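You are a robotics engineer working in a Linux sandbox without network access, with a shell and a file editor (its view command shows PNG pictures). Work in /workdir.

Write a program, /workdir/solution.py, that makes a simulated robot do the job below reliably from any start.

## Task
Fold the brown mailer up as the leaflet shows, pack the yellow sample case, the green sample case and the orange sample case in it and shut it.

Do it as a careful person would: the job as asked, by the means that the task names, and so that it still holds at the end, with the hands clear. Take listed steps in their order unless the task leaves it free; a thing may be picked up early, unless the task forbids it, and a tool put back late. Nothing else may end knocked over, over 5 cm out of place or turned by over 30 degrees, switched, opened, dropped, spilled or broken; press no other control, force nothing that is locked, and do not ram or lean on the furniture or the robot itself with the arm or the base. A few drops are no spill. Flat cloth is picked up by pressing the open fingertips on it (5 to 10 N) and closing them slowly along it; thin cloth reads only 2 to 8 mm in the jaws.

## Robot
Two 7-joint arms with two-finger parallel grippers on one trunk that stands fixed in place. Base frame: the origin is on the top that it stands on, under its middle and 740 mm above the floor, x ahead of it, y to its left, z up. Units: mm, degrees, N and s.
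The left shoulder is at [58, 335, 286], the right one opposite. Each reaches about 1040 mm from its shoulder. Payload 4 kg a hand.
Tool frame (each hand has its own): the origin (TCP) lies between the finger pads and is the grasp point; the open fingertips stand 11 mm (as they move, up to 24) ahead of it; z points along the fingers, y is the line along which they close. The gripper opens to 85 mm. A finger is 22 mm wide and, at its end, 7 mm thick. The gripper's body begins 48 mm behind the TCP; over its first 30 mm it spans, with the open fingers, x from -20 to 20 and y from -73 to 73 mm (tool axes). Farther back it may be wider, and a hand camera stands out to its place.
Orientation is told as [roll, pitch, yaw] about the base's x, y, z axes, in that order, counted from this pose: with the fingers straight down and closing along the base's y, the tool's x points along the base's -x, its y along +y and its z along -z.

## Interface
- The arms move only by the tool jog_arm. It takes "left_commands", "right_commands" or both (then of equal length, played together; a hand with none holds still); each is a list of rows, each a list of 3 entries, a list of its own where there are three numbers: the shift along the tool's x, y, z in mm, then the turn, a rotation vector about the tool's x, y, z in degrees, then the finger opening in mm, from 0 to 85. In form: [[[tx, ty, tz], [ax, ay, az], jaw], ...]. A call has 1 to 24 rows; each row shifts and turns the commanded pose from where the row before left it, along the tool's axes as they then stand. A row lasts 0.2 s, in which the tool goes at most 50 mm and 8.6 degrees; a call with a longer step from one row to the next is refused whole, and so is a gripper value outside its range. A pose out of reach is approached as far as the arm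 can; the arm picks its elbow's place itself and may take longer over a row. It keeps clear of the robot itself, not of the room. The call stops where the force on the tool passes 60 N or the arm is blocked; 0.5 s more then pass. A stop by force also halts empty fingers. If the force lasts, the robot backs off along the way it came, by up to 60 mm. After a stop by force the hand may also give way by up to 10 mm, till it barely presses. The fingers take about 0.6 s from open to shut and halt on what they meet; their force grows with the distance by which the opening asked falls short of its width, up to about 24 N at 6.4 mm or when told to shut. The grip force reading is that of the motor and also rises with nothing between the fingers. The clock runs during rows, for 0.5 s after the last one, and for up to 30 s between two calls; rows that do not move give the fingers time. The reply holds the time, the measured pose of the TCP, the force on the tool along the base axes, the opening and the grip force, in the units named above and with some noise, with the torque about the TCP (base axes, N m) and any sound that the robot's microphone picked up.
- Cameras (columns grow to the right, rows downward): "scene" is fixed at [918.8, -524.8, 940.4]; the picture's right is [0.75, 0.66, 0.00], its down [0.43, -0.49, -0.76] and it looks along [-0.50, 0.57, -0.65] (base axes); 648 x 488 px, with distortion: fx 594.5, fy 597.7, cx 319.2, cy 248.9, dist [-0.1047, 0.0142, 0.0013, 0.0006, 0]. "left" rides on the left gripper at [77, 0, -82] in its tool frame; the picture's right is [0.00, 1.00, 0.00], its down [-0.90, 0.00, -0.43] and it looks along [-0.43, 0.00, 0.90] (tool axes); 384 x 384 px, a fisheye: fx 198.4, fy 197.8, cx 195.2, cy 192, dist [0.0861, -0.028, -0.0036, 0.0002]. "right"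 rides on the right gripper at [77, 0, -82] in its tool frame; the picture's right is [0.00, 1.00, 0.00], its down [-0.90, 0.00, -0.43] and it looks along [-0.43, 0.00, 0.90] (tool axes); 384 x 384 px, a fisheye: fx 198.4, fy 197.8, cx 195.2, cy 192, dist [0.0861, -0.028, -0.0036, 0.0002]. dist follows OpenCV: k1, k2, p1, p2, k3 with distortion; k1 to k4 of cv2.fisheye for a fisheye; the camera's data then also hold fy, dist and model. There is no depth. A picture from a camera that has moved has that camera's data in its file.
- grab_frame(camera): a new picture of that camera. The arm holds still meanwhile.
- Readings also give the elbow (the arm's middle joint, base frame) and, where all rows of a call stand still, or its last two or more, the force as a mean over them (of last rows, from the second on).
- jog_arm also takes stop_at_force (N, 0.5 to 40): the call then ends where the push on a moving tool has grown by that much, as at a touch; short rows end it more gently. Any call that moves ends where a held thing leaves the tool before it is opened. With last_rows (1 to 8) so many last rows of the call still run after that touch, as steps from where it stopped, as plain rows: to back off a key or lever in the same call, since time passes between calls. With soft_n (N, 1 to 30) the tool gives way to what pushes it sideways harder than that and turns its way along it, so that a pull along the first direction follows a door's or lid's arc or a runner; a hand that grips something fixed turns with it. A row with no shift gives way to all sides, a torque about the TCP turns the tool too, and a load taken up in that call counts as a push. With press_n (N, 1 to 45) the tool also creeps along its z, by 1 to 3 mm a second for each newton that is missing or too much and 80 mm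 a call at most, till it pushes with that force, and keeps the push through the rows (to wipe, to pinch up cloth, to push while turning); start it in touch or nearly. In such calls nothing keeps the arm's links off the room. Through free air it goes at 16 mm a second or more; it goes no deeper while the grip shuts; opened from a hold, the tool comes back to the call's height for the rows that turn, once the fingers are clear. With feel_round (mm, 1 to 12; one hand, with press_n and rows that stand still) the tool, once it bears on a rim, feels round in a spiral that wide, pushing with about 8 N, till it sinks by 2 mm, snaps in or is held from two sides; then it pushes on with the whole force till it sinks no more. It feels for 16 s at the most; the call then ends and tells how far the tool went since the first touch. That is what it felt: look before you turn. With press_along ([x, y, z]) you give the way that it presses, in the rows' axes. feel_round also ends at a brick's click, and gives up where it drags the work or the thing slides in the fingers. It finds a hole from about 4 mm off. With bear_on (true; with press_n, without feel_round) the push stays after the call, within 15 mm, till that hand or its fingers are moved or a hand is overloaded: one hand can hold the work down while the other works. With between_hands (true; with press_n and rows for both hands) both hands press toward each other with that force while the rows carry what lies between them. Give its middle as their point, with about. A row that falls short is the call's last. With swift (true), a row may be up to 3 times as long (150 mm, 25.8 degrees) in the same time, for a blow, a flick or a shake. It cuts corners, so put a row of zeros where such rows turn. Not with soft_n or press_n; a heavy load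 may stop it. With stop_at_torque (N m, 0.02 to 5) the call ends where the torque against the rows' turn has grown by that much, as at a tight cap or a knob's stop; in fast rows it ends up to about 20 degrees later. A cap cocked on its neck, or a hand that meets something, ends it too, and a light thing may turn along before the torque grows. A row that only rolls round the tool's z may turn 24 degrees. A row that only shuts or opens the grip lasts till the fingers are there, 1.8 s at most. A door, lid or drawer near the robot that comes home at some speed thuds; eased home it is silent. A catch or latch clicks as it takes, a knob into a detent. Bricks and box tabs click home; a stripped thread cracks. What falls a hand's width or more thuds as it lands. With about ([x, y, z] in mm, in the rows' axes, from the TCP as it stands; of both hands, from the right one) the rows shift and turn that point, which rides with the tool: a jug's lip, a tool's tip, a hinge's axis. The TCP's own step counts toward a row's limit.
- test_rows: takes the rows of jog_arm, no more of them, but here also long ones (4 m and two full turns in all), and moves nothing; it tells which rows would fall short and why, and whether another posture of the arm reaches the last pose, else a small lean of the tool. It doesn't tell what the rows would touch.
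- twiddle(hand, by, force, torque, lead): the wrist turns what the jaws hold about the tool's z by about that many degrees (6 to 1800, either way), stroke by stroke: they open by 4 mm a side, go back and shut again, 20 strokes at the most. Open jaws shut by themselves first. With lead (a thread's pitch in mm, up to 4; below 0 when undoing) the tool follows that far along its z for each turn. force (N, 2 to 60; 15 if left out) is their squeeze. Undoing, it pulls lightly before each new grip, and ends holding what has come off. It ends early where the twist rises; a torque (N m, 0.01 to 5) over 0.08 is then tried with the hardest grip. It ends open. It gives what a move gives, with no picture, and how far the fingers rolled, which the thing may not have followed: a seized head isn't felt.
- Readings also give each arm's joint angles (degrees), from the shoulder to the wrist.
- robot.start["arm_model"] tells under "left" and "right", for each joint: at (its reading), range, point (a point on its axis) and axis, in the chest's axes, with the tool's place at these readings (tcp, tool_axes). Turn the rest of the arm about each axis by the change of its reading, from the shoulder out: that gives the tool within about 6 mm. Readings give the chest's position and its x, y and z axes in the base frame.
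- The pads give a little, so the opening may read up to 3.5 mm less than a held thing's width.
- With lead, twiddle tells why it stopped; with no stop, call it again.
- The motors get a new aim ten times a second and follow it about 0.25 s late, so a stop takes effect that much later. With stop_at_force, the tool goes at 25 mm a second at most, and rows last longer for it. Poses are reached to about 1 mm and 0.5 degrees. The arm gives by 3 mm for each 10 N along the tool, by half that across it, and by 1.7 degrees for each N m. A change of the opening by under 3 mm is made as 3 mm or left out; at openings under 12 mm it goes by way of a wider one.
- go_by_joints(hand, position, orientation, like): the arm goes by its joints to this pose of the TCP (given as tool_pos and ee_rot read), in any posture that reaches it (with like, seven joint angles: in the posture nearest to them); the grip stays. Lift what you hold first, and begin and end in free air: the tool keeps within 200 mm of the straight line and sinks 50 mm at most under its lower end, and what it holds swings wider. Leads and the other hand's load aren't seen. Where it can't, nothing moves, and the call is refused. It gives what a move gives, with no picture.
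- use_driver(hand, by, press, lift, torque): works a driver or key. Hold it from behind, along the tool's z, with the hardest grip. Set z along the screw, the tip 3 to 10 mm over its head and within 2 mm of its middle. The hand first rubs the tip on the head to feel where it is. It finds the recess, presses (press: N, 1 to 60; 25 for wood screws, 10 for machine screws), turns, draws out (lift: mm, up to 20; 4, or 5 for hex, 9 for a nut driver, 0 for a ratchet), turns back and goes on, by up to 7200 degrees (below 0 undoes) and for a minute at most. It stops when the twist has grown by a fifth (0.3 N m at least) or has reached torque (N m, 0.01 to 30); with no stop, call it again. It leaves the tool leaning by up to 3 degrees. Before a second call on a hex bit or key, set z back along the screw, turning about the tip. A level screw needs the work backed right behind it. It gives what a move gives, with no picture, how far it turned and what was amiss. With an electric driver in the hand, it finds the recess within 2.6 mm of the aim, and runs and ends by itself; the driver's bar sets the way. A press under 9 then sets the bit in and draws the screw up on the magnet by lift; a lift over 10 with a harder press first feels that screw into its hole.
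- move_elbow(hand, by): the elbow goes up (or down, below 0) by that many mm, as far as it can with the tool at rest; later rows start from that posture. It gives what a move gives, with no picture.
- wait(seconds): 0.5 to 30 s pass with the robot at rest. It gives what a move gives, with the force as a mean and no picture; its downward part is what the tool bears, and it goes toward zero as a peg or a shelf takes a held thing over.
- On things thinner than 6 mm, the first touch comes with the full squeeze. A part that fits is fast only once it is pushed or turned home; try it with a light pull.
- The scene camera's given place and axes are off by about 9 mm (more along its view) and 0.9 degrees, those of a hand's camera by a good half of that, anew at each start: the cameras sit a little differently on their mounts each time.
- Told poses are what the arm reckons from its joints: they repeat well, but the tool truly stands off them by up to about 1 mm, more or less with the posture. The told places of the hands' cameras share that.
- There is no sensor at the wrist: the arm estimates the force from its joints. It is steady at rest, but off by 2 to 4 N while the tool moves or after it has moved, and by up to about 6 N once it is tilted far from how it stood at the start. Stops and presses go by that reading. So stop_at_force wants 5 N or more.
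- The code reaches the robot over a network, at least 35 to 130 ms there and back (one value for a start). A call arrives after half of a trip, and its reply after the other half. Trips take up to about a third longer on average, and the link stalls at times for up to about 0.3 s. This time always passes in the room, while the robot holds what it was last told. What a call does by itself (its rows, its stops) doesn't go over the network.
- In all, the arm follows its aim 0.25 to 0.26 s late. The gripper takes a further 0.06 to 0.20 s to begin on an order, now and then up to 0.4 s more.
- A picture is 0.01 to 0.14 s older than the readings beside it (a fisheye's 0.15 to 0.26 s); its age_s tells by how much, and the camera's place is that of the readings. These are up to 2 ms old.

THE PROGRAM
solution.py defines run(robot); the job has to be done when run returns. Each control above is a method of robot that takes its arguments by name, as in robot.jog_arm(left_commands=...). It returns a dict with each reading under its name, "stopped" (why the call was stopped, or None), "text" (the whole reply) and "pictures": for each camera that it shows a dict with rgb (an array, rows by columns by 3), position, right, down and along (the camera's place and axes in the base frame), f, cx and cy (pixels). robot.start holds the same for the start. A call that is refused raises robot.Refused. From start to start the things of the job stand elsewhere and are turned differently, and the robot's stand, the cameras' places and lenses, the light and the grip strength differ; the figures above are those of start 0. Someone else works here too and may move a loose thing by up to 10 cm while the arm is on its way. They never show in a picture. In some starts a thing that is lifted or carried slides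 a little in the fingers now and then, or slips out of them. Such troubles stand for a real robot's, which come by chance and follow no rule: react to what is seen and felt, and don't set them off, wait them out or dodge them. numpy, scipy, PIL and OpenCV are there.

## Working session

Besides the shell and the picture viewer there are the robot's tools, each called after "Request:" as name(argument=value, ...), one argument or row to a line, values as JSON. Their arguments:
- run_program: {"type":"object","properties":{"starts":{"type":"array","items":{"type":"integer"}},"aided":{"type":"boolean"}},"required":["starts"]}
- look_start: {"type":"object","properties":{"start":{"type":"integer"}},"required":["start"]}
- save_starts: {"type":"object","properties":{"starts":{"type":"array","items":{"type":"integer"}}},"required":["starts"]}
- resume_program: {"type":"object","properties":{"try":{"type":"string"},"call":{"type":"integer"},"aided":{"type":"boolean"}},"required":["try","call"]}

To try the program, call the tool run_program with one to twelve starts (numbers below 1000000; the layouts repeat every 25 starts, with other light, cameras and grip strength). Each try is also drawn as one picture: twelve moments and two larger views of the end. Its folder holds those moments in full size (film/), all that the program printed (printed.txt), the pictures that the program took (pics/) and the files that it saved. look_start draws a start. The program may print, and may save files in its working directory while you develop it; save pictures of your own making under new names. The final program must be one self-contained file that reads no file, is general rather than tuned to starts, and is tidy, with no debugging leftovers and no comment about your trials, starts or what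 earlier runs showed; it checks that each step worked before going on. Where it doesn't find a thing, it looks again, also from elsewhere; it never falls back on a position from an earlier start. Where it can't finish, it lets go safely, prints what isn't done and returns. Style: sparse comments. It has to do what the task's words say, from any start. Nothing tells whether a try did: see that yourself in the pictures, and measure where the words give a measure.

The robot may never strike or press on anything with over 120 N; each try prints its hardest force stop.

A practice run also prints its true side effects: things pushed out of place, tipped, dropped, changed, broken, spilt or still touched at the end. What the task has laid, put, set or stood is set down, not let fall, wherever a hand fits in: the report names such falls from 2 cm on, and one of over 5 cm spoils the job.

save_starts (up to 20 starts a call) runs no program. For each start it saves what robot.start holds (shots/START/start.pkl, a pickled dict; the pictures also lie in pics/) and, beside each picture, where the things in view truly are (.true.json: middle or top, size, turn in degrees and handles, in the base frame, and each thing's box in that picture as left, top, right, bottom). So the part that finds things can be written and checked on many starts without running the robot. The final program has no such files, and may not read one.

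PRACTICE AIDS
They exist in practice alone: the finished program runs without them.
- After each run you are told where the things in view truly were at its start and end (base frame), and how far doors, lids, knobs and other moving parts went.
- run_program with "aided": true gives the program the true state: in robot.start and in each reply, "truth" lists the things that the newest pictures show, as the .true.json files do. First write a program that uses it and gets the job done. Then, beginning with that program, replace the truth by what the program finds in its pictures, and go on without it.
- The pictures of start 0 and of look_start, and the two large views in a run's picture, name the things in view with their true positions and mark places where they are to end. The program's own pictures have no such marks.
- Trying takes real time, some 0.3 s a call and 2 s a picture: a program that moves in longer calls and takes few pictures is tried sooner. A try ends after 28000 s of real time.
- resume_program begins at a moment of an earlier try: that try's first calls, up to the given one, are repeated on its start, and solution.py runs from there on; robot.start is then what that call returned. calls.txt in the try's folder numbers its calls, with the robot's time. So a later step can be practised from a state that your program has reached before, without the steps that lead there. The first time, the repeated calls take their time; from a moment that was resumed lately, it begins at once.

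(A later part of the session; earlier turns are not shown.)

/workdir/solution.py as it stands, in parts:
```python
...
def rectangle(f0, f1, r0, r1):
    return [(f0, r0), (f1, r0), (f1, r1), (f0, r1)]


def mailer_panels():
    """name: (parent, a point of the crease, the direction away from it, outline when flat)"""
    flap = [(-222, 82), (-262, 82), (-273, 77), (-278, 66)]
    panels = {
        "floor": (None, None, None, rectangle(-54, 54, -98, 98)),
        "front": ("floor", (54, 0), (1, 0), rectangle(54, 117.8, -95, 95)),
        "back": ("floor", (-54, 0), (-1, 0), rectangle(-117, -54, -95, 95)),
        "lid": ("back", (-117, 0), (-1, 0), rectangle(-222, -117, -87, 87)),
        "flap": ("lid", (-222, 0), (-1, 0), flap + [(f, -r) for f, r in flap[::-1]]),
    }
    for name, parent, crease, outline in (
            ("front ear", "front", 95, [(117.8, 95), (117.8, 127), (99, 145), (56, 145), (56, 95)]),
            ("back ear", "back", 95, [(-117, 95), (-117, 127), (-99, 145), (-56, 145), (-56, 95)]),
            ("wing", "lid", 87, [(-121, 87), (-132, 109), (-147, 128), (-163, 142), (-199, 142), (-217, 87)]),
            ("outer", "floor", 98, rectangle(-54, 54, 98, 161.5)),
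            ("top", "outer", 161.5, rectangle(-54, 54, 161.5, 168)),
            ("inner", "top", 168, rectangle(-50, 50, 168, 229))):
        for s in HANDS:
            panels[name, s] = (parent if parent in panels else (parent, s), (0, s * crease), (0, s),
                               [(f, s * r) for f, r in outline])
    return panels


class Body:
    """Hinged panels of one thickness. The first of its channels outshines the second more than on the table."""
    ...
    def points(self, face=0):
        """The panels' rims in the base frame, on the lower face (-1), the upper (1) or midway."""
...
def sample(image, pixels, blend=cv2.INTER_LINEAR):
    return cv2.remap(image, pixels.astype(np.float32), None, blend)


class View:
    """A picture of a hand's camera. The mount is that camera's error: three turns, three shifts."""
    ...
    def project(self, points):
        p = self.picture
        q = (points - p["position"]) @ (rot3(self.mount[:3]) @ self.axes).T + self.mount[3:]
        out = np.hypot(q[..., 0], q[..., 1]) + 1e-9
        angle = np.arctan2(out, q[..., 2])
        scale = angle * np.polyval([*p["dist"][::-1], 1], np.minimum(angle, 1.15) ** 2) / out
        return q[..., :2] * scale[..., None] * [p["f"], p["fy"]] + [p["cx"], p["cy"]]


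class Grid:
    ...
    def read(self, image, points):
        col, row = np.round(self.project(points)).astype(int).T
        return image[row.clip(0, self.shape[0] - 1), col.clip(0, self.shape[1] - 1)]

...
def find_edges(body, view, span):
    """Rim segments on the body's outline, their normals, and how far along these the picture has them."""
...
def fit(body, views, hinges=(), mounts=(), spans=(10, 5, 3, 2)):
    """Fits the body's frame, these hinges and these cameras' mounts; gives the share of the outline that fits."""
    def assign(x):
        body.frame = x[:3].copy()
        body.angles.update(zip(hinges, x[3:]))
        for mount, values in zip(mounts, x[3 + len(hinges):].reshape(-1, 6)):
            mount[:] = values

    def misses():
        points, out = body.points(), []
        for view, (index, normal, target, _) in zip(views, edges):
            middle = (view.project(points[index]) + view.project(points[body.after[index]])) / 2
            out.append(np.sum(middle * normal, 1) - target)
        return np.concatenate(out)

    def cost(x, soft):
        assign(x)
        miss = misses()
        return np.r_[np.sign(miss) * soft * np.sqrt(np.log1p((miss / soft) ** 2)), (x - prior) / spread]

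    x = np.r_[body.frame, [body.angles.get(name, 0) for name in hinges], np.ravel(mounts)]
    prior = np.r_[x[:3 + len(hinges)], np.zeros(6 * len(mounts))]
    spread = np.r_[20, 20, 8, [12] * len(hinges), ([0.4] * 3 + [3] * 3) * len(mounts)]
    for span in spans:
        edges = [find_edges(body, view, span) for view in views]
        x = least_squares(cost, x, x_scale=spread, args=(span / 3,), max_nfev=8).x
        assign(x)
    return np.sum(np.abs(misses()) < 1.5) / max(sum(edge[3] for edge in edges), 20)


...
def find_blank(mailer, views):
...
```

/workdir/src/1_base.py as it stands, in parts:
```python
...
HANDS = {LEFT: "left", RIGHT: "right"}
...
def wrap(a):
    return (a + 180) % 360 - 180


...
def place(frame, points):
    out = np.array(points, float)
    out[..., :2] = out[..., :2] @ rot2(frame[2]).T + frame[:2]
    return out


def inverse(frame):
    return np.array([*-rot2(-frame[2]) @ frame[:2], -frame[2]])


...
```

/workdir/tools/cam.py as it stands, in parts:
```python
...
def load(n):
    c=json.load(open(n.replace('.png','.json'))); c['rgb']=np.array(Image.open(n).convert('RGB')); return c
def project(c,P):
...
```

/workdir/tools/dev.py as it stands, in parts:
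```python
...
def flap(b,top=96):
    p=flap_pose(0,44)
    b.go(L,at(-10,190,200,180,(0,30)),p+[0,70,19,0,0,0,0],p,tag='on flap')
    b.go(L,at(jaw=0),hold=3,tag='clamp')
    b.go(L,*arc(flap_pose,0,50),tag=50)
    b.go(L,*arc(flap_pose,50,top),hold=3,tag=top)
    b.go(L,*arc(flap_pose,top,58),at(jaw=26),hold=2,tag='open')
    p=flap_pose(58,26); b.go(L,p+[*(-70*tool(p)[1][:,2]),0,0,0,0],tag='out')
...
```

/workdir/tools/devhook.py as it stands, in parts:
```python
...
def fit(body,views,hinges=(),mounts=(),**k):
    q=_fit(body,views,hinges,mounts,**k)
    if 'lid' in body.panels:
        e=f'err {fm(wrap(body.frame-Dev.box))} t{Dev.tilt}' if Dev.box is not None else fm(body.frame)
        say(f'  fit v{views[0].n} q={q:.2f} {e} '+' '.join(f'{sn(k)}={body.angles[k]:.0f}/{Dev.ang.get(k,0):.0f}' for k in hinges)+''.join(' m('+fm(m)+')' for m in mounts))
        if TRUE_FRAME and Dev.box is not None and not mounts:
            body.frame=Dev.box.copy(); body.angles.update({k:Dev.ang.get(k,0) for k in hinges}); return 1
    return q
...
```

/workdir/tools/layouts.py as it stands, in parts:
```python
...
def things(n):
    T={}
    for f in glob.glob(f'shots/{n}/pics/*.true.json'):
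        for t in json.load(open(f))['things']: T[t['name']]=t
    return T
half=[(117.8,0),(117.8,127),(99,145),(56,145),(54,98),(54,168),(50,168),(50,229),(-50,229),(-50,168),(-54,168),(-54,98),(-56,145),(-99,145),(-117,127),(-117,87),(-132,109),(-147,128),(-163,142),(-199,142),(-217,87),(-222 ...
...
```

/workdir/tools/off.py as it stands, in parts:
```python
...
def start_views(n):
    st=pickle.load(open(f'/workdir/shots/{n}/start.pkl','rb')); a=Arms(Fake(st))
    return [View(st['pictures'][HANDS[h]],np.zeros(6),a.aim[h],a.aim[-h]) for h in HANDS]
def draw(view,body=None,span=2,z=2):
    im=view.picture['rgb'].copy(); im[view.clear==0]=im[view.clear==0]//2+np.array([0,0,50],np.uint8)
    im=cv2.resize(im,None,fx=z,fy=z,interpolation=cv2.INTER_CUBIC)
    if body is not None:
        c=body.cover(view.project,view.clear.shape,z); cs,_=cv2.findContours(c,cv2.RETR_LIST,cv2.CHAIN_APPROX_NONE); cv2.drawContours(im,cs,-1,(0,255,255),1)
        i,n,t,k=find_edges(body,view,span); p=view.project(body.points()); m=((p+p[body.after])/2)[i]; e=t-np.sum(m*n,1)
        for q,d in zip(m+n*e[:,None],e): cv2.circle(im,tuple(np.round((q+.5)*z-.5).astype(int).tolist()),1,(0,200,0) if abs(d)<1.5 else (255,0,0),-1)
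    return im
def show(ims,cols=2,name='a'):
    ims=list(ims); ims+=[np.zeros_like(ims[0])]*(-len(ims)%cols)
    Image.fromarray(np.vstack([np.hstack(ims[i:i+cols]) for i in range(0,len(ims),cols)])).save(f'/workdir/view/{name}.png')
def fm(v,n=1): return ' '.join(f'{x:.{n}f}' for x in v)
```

View /workdir/view/a.png

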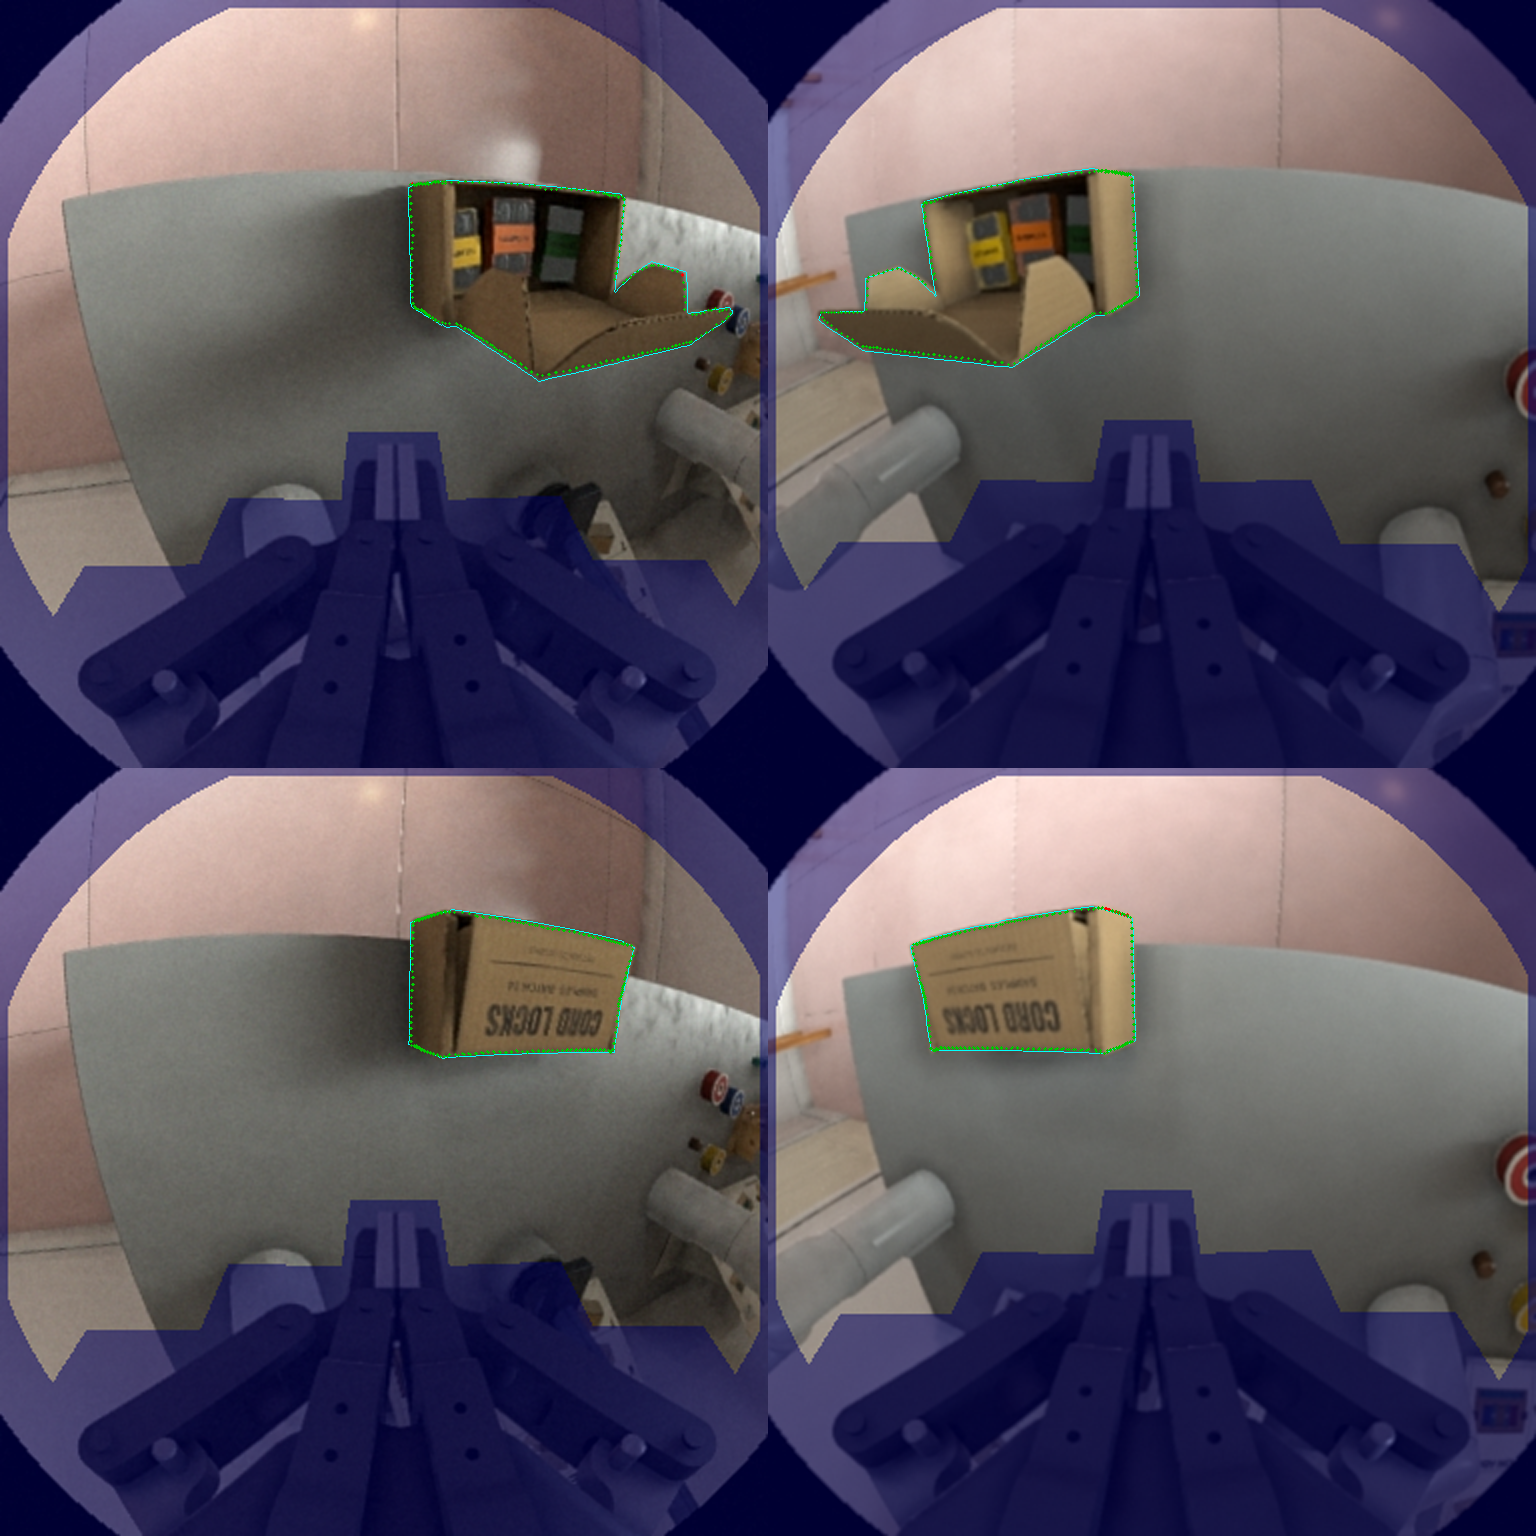

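```bash
cd /workdir; ls runs/046_start7/pics/*.png | wc -l; ls runs/046_start7/pics/*.png | tail -12; tail -22 runs/046_start7/calls.txt | cut -c1-200; cat runs/044_start7/printed.txt | cut -c1-220 | tail -30
```

```text
50
runs/046_start7/pics/273_left.png
runs/046_start7/pics/283_left.png
runs/046_start7/pics/289_left.png
runs/046_start7/pics/290_right.png
runs/046_start7/pics/301_right.png
runs/046_start7/pics/305_left.png
runs/046_start7/pics/306_right.png
runs/046_start7/pics/317_left.png
runs/046_start7/pics/327_left.png
runs/046_start7/pics/328_right.png
runs/046_start7/pics/343_left.png
runs/046_start7/pics/344_right.png
279 639.4 s jog_arm
280 642.1 s jog_arm
281 643.5 s jog_arm
282 644.6 s jog_arm
283 649.0 s jog_arm
284 649.0 s grab_frame
285 649.1 s grab_frame
286 652.4 s jog_arm
287 660.2 s go_by_joints
288 662.1 s jog_arm
289 663.6 s jog_arm
290 667.6 s jog_arm
291 673.0 s jog_arm
292 678.3 s jog_arm
293 682.2 s jog_arm
294 684.5 s jog_arm
295 686.6 s jog_arm
296 687.6 s jog_arm
297 695.6 s go_by_joints
298 699.7 s jog_arm
299 699.8 s grab_frame
300 699.9 s grab_frame
425s over L(-54.2 -0.1 233.0) F(-1 1 -2) g38/0 | B=89 T=50 rw=89 lw=90 rt=84 lt=81 ri=95 li=98 ro=90 lo=90 | (0 0) 0 
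429s 25 L(4.9 0.6 154.1) F(-1 -2 2) g38/0 | T=75 B=91 L=27 rw=89 lw=90 rt=84 lt=81 ri=95 li=98 ro=90 lo=90 | (0 1) 0 
431s 42 L(16.4 0.6 120.3) F(3 1 1) g39/2 | T=100 B=91 L=44 rw=89 lw=90 F=90 rt=84 lt=81 ri=95 li=98 ro=90 | (-4 0) 0 
432s 50 L(15.7 0.6 106.7) F(4 -1 1) g39/2 | T=114 B=91 L=51 F=90 rw=89 lw=90 rt=84 lt=81 ri=95 li=98 ro=90 | (-4 0) 0 
433s 56 L(18.4 0.5 98.5) F(5 1 1) g40/2 | T=114 B=91 L=53 F=90 rw=89 lw=90 rt=84 lt=81 ri=95 li=98 ro=90 | (-4 0) 0 
434s 64 L(24.1 0.8 86.4) F(3 -0 1) g40/3 | T=112 B=91 L=62 F=90 rw=89 lw=90 rt=84 lt=81 rfe=90 ri=95 li=98 | (-3 0) 0 
437s 72 L(44.4 -0.3 79.8) F(-0 -0 -0) g61/0 | T=104 B=91 L=68 F=89 lw=90 rw=89 lt=81 rt=84 rfe=90 li=98 ri=95 | (5 1) 0 
439s 84 L(54.0 0.2 73.7) F(-2 -0 0) g61/0 | T=97 B=91 L=82 F=89 lw=90 rw=89 lt=81 rt=84 rfe=90 li=98 ri=95 | (8 1) 0 
446s shut L(56.0 0.1 62.3) F(1 1 5) g61/2 | B=91 F=89 T=88 L=91 lt=81 lw=90 rt=84 rw=89 rfe=90 li=98 ri=95 | (9 1) 0 
447s off L(55.4 -0.0 128.6) F(-2 0 -3) g61/0 | B=91 L=91 F=89 T=88 rw=89 lw=90 rt=84 lt=81 ri=95 li=98 ro=90 | (9 1) 0 
459s wait R(-100.9 -0.1 149.7) F(-1 -1 1) g60/0 | L=91 F=89 T=88 lt=81 rt=84 lw=90 rw=89 B=91 rfe=90 li=98 ri=95 | (9 1) 0 
469s wait R(-100.9 -0.1 149.7) F(-1 -1 1) g60/0 | L=91 F=89 T=88 lt=81 rt=84 lw=90 rw=89 B=91 rfe=90 li=98 ri=95 | (9 1) 0 
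480s wait R(-100.9 -0.1 149.7) F(-1 -1 1) g60/0 | L=91 F=89 T=88 lt=81 rt=84 lw=90 rw=89 B=91 rfe=90 li=98 ri=95 | (9 1) 0 
   pic right L=91 F=89 T=88 lt=81 rt=84 lw=90 rw=89 B=91 li=98 ri=95 lo=90
   pic left L=91 F=89 T=88 lt=81 rt=84 lw=90 rw=89 B=91 li=98 ri=95 lo=90
```

```bash
cd /workdir; cat > /tmp/a.py <<'E'
exec(open('/workdir/tools/off.py').read())
D=pickle.load(open('/workdir/runs/046_start7/dev.pkl','rb'))
V=D['views']
for n in range(28,47):
    d=V[n]; b=d['box']
    print(n,d['call'],d['step'][:18],fm(b),' | '.join(f"{c[0]} {fm(place(inverse(b),t[:2]),0)} {wrap(2*(t[2]-b[2]))/2:.0f} z{t[3]:.0f} t{t[4]:.0f}" for c,t in d['cases'].items()))
E
python3 /tmp/a.py; python3 - <<'E'
import json
t=json.load(open('/workdir/shots/7/pics/000_scene.true.json'))
for x in (t if isinstance(t,list) else t['things']):
    if 'mailer' in x['name'] and ('right' not in x['name']) or 'goal' in x['name']: print({k:v for k,v in x.items() if k!='box'})
E
```

```text
28 149 let go 335.0 89.0 2.0 y -263 -203 -1 z9 t0 | g -196 -291 -34 z9 t0 | o -27 325 -31 z9 t0
29 155 pack the yellow ca 335.0 89.0 2.0 y -263 -203 -1 z9 t0 | g -196 -291 -34 z9 t0 | o -27 325 -31 z9 t0
30 166 pack the yellow ca 335.0 89.0 2.0 y -3 16 0 z12 t0 | g -196 -291 -34 z9 t0 | o -27 325 -31 z9 t0
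31 179 pack the green cas 335.0 89.0 2.0 y -6 62 3 z12 t0 | g -196 -291 -34 z9 t0 | o -27 325 -31 z9 t0
32 195 pack the green cas 335.0 89.0 2.0 y -6 62 3 z12 t0 | g -145 -283 -4 z9 t0 | o -27 325 -31 z9 t0
33 205 pack the green cas 335.0 89.0 2.0 y -6 62 3 z12 t0 | g -4 -16 0 z12 t0 | o -27 325 -31 z9 t0
34 218 pack the orange ca 335.0 89.0 2.0 y -6 62 3 z12 t0 | g -6 -61 -4 z12 t0 | o -27 325 -31 z9 t0
35 234 pack the orange ca 335.0 89.0 2.0 y -6 62 3 z12 t0 | g -6 -61 -4 z12 t0 | o -23 313 -31 z9 t0
36 244 pack the orange ca 335.0 89.0 2.0 y -6 64 3 z12 t0 | g -6 -63 -4 z12 t0 | o -3 1 0 z12 t0
37 249 look 335.0 89.0 2.0 y -6 64 3 z12 t0 | g -6 -63 -4 z12 t0 | o -3 1 0 z12 t0
38 250 look 335.0 89.0 2.0 y -6 64 3 z12 t0 | g -6 -63 -4 z12 t0 | o -3 1 0 z12 t0
39 260 fold the right win 334.0 87.0 2.0 y -7 63 3 z12 t0 | g -2 -62 -4 z12 t0 | o 1 2 0 z12 t0
40 264 fold the left wing 336.0 87.0 0.0 y -7 64 3 z12 t0 | g -2 -62 -4 z12 t0 | o 1 2 0 z12 t0
41 265 fold the left wing 336.0 87.0 0.0 y -7 64 3 z12 t0 | g -2 -62 -4 z12 t0 | o 1 2 0 z12 t0
42 275 fold the left wing 335.0 89.0 0.0 y -7 61 6 z12 t0 | g 1 -64 -4 z12 t0 | o 6 0 2 z12 t0
43 284 fold the tuck flap 337.0 89.0 2.0 y -6 62 6 z12 t0 | g -0 -64 -5 z12 t0 | o 6 1 1 z12 t0
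44 285 fold the tuck flap 337.0 89.0 2.0 y -6 62 6 z12 t0 | g -0 -64 -5 z12 t0 | o 6 1 1 z12 t0
45 299 shut the lid 365.0 90.0 2.0 y -8 62 5 z12 t0 | g -1 -65 -3 z12 t0 | o 3 1 1 z12 t0
46 300 shut the lid 365.0 90.0 2.0 y -8 62 5 z12 t0 | g -1 -65 -3 z12 t0 | o 3 1 1 z12 t0
{'name': 'brown mailer', 'centre': [239.0, 94.0, 2.0], 'size': [196.0, 108.0, 3.0], 'yaw': 90.0, 'tilt': 0, 'foot_top_z': [0.0, 3.0]}
{'name': 'brown mailer inside', 'top': [235.0, 94.0, 3.0], 'size': [152.0, 81.0], 'yaw': 90.0}
{'name': 'brown mailer left front ear', 'centre': [323.0, -25.0, 2.0], 'handles': [[319.0, -43.0, 2.0]], 'moves': 'turns', 'axis': [-1.0, 0.0, 0.0], 'pivot': [325.0, -1.0, 2.0], 'now': -0.0, 'shut_open': [90.0, 0.0]}
{'name': 'brown mailer front wall', 'centre': [324.0, 94.0, 2.0], 'moves': 'turns', 'axis': [0.0, -1.0, 0.0], 'pivot': [293.0, 94.0, 2.0], 'now': 0.0, 'shut_open': [90.0, 0.0]}
{'name': 'brown mailer left outer wall', 'centre': [239.0, -36.0, 2.0], 'moves': 'turns', 'axis': [-1.0, 0.0, 0.0], 'pivot': [239.0, -4.0, 2.0], 'now': -0.0, 'shut_open': [90.0, 0.0]}
{'name': 'brown mailer left wall top', 'centre': [239.0, -71.0, 2.0], 'moves': 'turns', 'axis': [-1.0, 0.0, 0.0], 'pivot': [239.0, -67.0, 2.0], 'now': 0.0, 'shut_open': [90.0, 0.0]}
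{'name': 'brown mailer left inner wall', 'centre': [239.0, -105.0, 2.0], 'handles': [[239.0, -128.0, 2.0]], 'moves': 'turns', 'axis': [-1.0, 0.0, 0.0], 'pivot': [239.0, -74.0, 2.0], 'now': 0.0, 'shut_open': [90.0, 0.0]}
{'name': 'brown mailer left back ear', 'centre': [155.0, -25.0, 2.0], 'handles': [[159.0, -43.0, 2.0]], 'moves': 'turns', 'axis': [-1.0, 0.0, 0.0], 'pivot': [153.0, -1.0, 2.0], 'now': 0.0, 'shut_open': [90.0, 0.0]}
{'name': 'brown mailer back wall', 'centre': [153.0, 94.0, 2.0], 'moves': 'turns', 'axis': [0.0, 1.0, 0.0], 'pivot': [185.0, 94.0, 2.0], 'now': -0.0, 'shut_open': [90.0, 0.0]}
```

```bash
cd /workdir; cat > /tmp/a.py <<'E'
exec(open('/workdir/tools/off.py').read())
D=pickle.load(open('/workdir/runs/046_start7/dev.pkl','rb'))
V=D['views']
for n in range(12): print(n,V[n]['step'],V[n]['hand'],fm(V[n]['box']),fm(V[n]['picture']['position'],0),fm(V[n]['mount']))
ims=[]
for n in (6,7,8,9):
    d=V[n]; v=View(d['picture'],d['mount'],d['own'],d['other'])
    f,r=np.meshgrid(np.arange(-300,140,0.5),np.arange(-250,250,0.5))
    P=place(d['box'],np.dstack([f,r,np.full(f.shape,3.)]))
    im=sample(d['picture']['rgb'],v.project(P),cv2.INTER_CUBIC)
    im=np.clip(im*1.4,0,255).astype(np.uint8)
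    for k,(_,_,_,o) in mailer_panels().items():
        cv2.polylines(im,[np.round((np.array(o,float)+[300,250])*2).astype(np.int32)],True,(0,255,255),1)
    ims.append(im)
show([np.vstack([ims[1][:500],ims[0][500:]]),np.vstack([ims[3][:500],ims[2][500:]])])
E
python3 /tmp/a.py
```

```text
0 look the table over 1 239.0 94.0 0.0 397 255 366 0.0 0.0 0.0 0.0 0.0 0.0
1 look the table over -1 239.0 94.0 0.0 396 -84 367 0.0 0.0 0.0 0.0 0.0 0.0
2 look the table over 1 239.0 94.0 0.0 191 362 366 0.0 0.0 0.0 0.0 0.0 0.0
3 look the table over -1 239.0 94.0 0.0 190 -191 366 0.0 0.0 0.0 0.0 0.0 0.0
4 look the table over 1 239.0 94.0 0.0 376 214 240 0.0 0.0 0.0 0.0 0.0 0.0
5 look the table over -1 239.0 94.0 0.0 374 -25 241 0.0 0.0 0.0 0.0 0.0 0.0
6 slide the blank to the table's edge 1 239.0 94.0 0.0 304 214 240 -0.2 -0.1 -0.2 2.3 3.8 7.3
7 slide the blank to the table's edge -1 239.0 94.0 0.0 303 -26 241 -0.2 -0.1 -0.5 -4.2 1.3 9.7
8 slide the blank to the table's edge 1 320.0 93.0 0.0 396 209 241 -0.2 -0.1 -0.2 2.3 3.8 7.3
9 slide the blank to the table's edge -1 320.0 93.0 0.0 395 -30 242 -0.2 -0.1 -0.5 -4.2 1.3 9.7
10 slide the blank to the table's edge 1 328.0 91.0 0.0 396 208 242 -0.2 -0.1 -0.2 2.3 3.8 7.3
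11 slide the blank to the table's edge -1 328.0 91.0 0.0 395 -31 241 -0.2 -0.1 -0.5 -4.2 1.3 9.7
```

View /workdir/view/a.png

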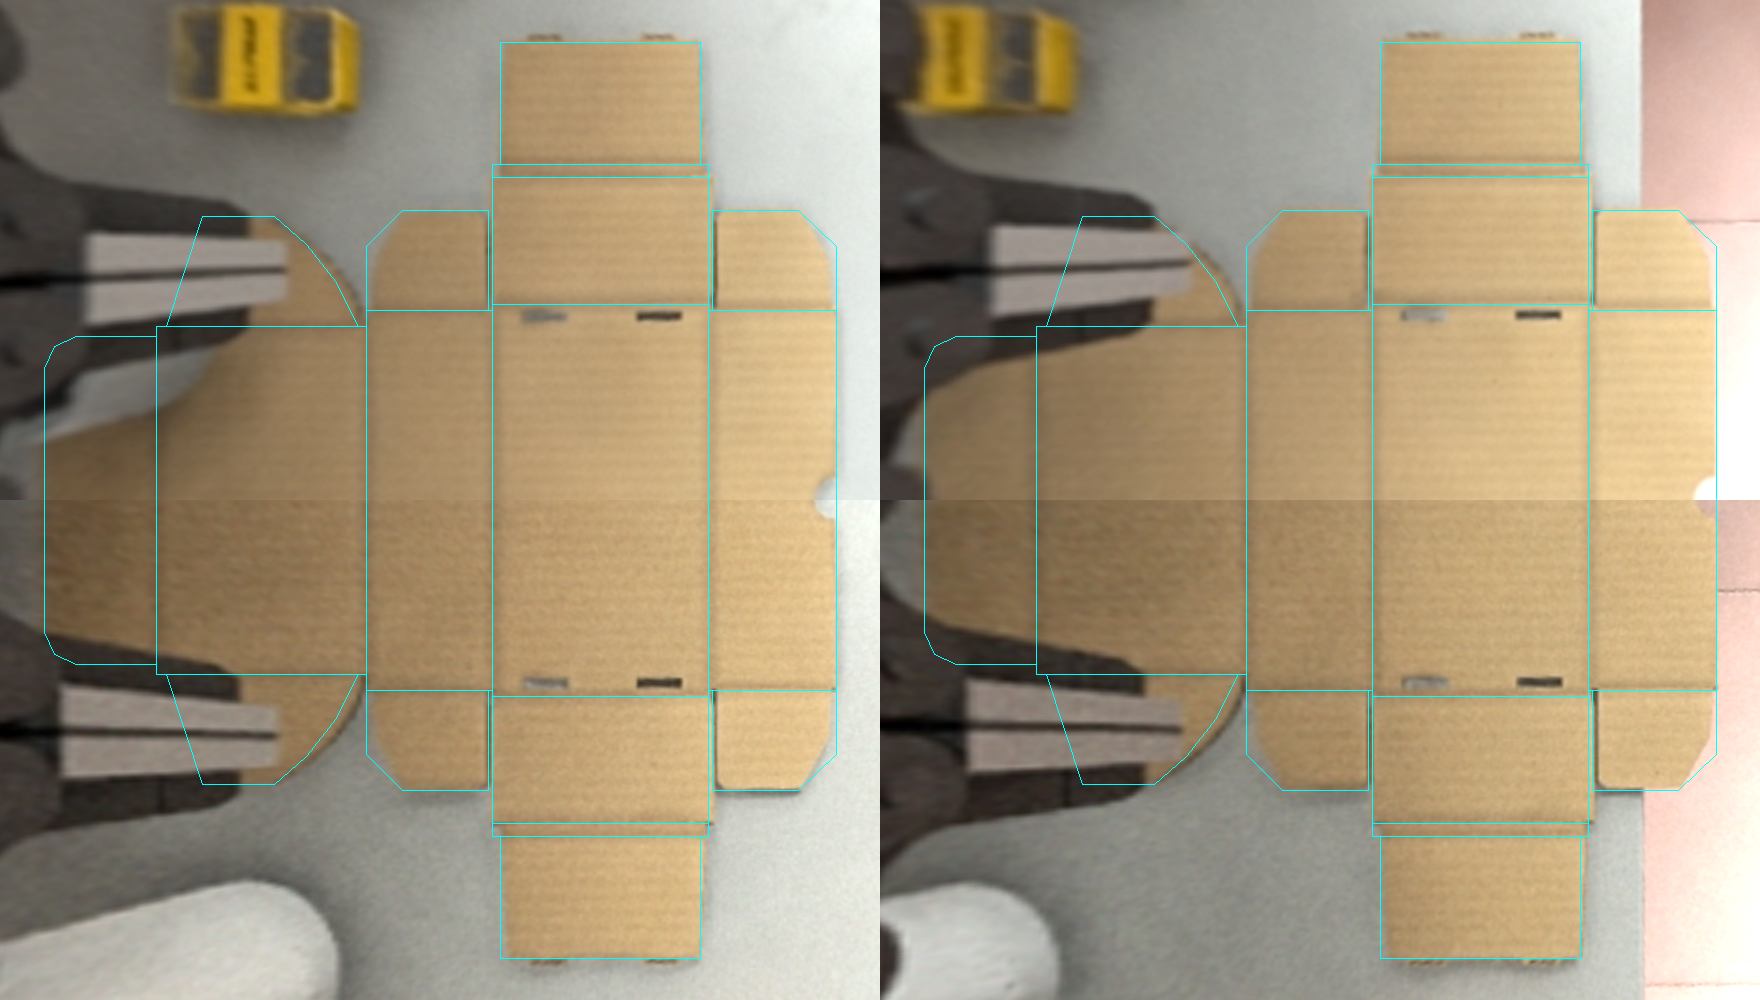

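```bash
cd /workdir; python3 - <<'E'
import re
p='src/2_vision.py'; s=open(p).read()
s=s.replace('''"front": ("floor", (54, 0), (1, 0), rectangle(54, 117.8, -95, 95)),''','''"front": ("floor", (54, 0), (1, 0), mirrored([(54, 95), (117, 95), (117, 11), (109, 7)])),''')
s=s.replace('''    flap = [(-222, 82), (-262, 82), (-273, 77), (-278, 66)]
''','''    ear = [(115, 95), (114, 119), (109, 132), (98, 145), (56, 145), (56, 95)]
''')
s=s.replace('''flap + [(f, -r) for f, r in flap[::-1]]),''','''mirrored([(-222, 82), (-262, 82), (-273, 77), (-278, 66)])),''')
s=s.replace('''[(117.8, 95), (117.8, 127), (99, 145), (56, 145), (56, 95)]''','ear').replace('''[(-117, 95), (-117, 127), (-99, 145), (-56, 145), (-56, 95)]''','[(-f, r) for f, r in ear]')
s=s.replace('''def mailer_panels():''','''def mirrored(half):
    return half + [(f, -r) for f, r in half[::-1]]


def mailer_panels():''')
open(p,'w').write(s)
E
grep -E "fit|mount" runs/046_start0/log.txt; cat tools/layouts.py | head -30
cat > /tmp/a.py <<'E'
exec(open('/workdir/tools/off.py').read())
from multiprocessing import Pool
def one(n):
    T=things(n); t=T['brown mailer']; box=np.array([*t['centre'][:2],wrap(t['yaw']-90)])
    v=start_views(n)[1]; m=Body(mailer_panels(),3,[1,2]); m.frame=box.copy()
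    mount=v.mount
    for span in (8,4,3,2):
        i,nm,tg,k=find_edges(m,v,span); P=m.points()
        if len(i)<60: return None
        def c(x):
            mount[:]=x; e=np.sum((v.project(P[i])+v.project(P[m.after[i]]))/2*nm,1)-tg
            return np.r_[np.sign(e)*span/3*np.sqrt(np.log1p((e*3/span)**2)),x/np.array([.5,.5,.5,4,4,8])]
        r=least_squares(c,mount.copy()); c(r.x)
    mid=(P[i]+P[m.after[i]])/2; e=np.sum(v.project(mid)*nm,1)-tg
    return n,mount.copy(),len(i),k,np.mean(np.abs(e)<1.5),i,e
R=[r for r in Pool(8).map(one,range(45)) if r]
M=np.array([r[1] for r in R]); print(len(R),'mean',fm(M.mean(0),2),'sd',fm(M.std(0),2)); print(fm([r[2]/r[3] for r in R],2)); print(fm([r[4] for r in R],2))
m=Body(mailer_panels(),3,[1,2]); P=m.points(); mid=(P+P[m.after])/2
I=np.concatenate([r[5] for r in R]); E=np.concatenate([r[6] for r in R])
im=np.full((1000,880,3),255,np.uint8)
for j in np.unique(I):
    if (I==j).sum()>4:
        e=-np.median(E[I==j]); p=((mid[j,:2]+[300,250])*2).astype(int)
        cv2.circle(im,tuple(p.tolist()),int(1+abs(e)*8),(255,0,0) if e>0 else (0,0,255),-1)
show([im],1)
E
python3 /tmp/a.py
```

```text
  fit v0 q=0.78 err 0.2 0.2 -0.3 t0  m(-0.3 0.0 -0.7 5.0 -0.6 8.0) m(0.5 -0.2 -0.3 -2.3 -3.1 -0.1)
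  fit v6 q=0.72 err 0.4 0.3 -0.3 t0  m(-0.3 -0.1 -0.7 5.8 0.4 7.1) m(0.4 -0.3 -0.4 -1.8 -3.6 0.4)
  fit v12 q=0.72 err 0.5 0.3 -0.1 t0  m(-0.2 -0.2 -0.5 6.5 0.2 6.3) m(0.2 -0.2 -0.1 -3.0 -3.6 -1.1)
import json,glob,numpy as np,cv2
def things(n):
    T={}
    for f in glob.glob(f'shots/{n}/pics/*.true.json'):
        for t in json.load(open(f))['things']: T[t['name']]=t
    return T
half=[(117.8,0),(117.8,127),(99,145),(56,145),(54,98),(54,168),(50,168),(50,229),(-50,229),(-50,168),(-54,168),(-54,98),(-56,145),(-99,145),(-117,127),(-117,87),(-132,109),(-147,128),(-163,142),(-199,142),(-217,87),(-222,82),(-278,82),(-278,0)]
OUT=np.array(half+[(a,-b) for a,b in half[::-1]],float)
if __name__=='__main__':
    s=.3; W,H=int(1250*s),int(650*s); im=np.full((H*5,W*5,3),255,np.uint8)
    for n in range(25):
        T=things(n); ox,oy=n%5*W,n//5*H
        P=lambda p:np.round(np.stack([ox+(600-np.array(p)[...,1])*s,oy+(480-np.array(p)[...,0])*s],-1)).astype(np.int32)
        def place(c,yaw,pts):
            a=np.radians(yaw); R=np.array([[np.cos(a),-np.sin(a)],[np.sin(a),np.cos(a)]]); return np.array(c[:2])+np.array(pts)@R.T
        b=T['brown mailer']; cv2.fillPoly(im,[P(place(b['centre'],b['yaw']-90,OUT))],(120,170,210))
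        cv2.polylines(im,[P(place([335,80],0,OUT))],True,(0,0,0))
        o=f"{n}: box {b['centre'][:2]} {b['yaw']}"
        for k,t in T.items():
            if k.startswith('brown') or 'size' not in t or 'centre' not in t: continue
            a,c=t['size'][0]/2,t['size'][1]/2
            col={'yel':(0,220,220),'gre':(0,160,0),'ora':(0,120,255)}.get(k[:3],(150,150,150)) if 'sample' in k else (150,150,150)
            cv2.fillPoly(im,[P(place(t['centre'],t['yaw'],[(a,c),(a,-c),(-a,-c),(-a,c)]))],col)
        for c in((0,0),(60,330),(60,-330)): cv2.circle(im,tuple(P(c).tolist()),14,(60,60,60),1)
        cv2.line(im,tuple(P((397,520)).tolist()),tuple(P((397,-640)).tolist()),(255,0,0))
        cv2.putText(im,str(n),(ox+2,oy+14),0,.5,(0,0,0))
    cv2.imwrite('view/a.png',im)
40 mean -0.00 -0.11 0.09 -1.12 -1.08 0.49 sd 0.29 0.33 0.41 2.38 2.75 5.75
0.99 0.97 1.00 0.98 0.99 0.99 1.00 0.98 0.98 1.00 1.00 0.99 1.00 0.99 1.00 0.99 0.99 0.99 1.00 0.99 0.99 0.99 0.99 0.99 0.99 0.99 0.98 0.99 1.00 0.98 0.99 1.00 0.98 1.00 0.99 0.98 1.00 0.99 0.99 0.99
0.99 1.00 1.00 1.00 1.00 1.00 1.00 1.00 1.00 1.00 1.00 0.99 0.99 1.00 1.00 1.00 0.99 1.00 1.00 0.98 1.00 1.00 0.99 1.00 0.98 0.95 0.99 0.99 0.99 1.00 1.00 1.00 0.97 1.00 0.99 0.98 1.00 1.00 0.99 1.00
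```

```bash
cd /workdir; sed -i 's/\* \[p\["f"\], p\["fy"\]\] + \[p\["cx"\], p\["cy"\]\]/* [p["f"], p["fy"]] + [p["cx"], p["cy"]] - 0.5/; s/(\[0.4\] \* 3 + \[3\] \* 3) \* len(mounts)/[0.35, 0.35, 0.35, 3, 3, 6] * len(mounts)/' src/2_vision.py; python3 /tmp/a.py | head -1
cat > /tmp/b.py <<'E'
exec(open('/workdir/tools/off.py').read())
ims=[]
for run in ('046_start0','046_start7'):
    V=pickle.load(open(f'/workdir/runs/{run}/dev.pkl','rb'))['views']
    M={h:np.zeros(6) for h in HANDS}
    vs=[View(d['picture'],M[d['hand']],d['own'],d['other']) for d in V[:6]]
    m=Body(mailer_panels(),3,[1,2]); print(find_blank(m,vs[:4]))
    q=fit(m,vs,mounts=list(M.values())); print(q,fm(m.frame-V[0]['box'],2),[fm(x) for x in M.values()])
    print([f'{fit(m,[v],spans=(2,)):.2f}' for v in vs])
    fit(m,vs,spans=(3,2,))
    if not ims: ims=[draw(v,m) for v in vs]
show(ims,3)
E
python3 /tmp/b.py
```

```text
40 mean -0.07 -0.02 0.12 -0.84 -0.54 0.55 sd 0.29 0.33 0.41 2.38 2.77 5.76
True
0.8758503401360545 0.55 0.36 -0.40 ['-0.5 0.2 -0.7 5.1 -0.6 7.4', '0.4 -0.1 -0.4 -2.1 -2.6 -1.1']
['0.98', '0.91', '0.80', '0.75', '0.88', '0.90']
True
0.9478260869565217 -0.23 -0.15 -0.31 ['-0.4 0.0 -0.2 2.4 4.0 6.6', '-0.3 0.1 -0.6 -3.9 1.3 9.0']
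['0.98', '1.00', '0.95', '0.77', '0.94', '0.98']
```

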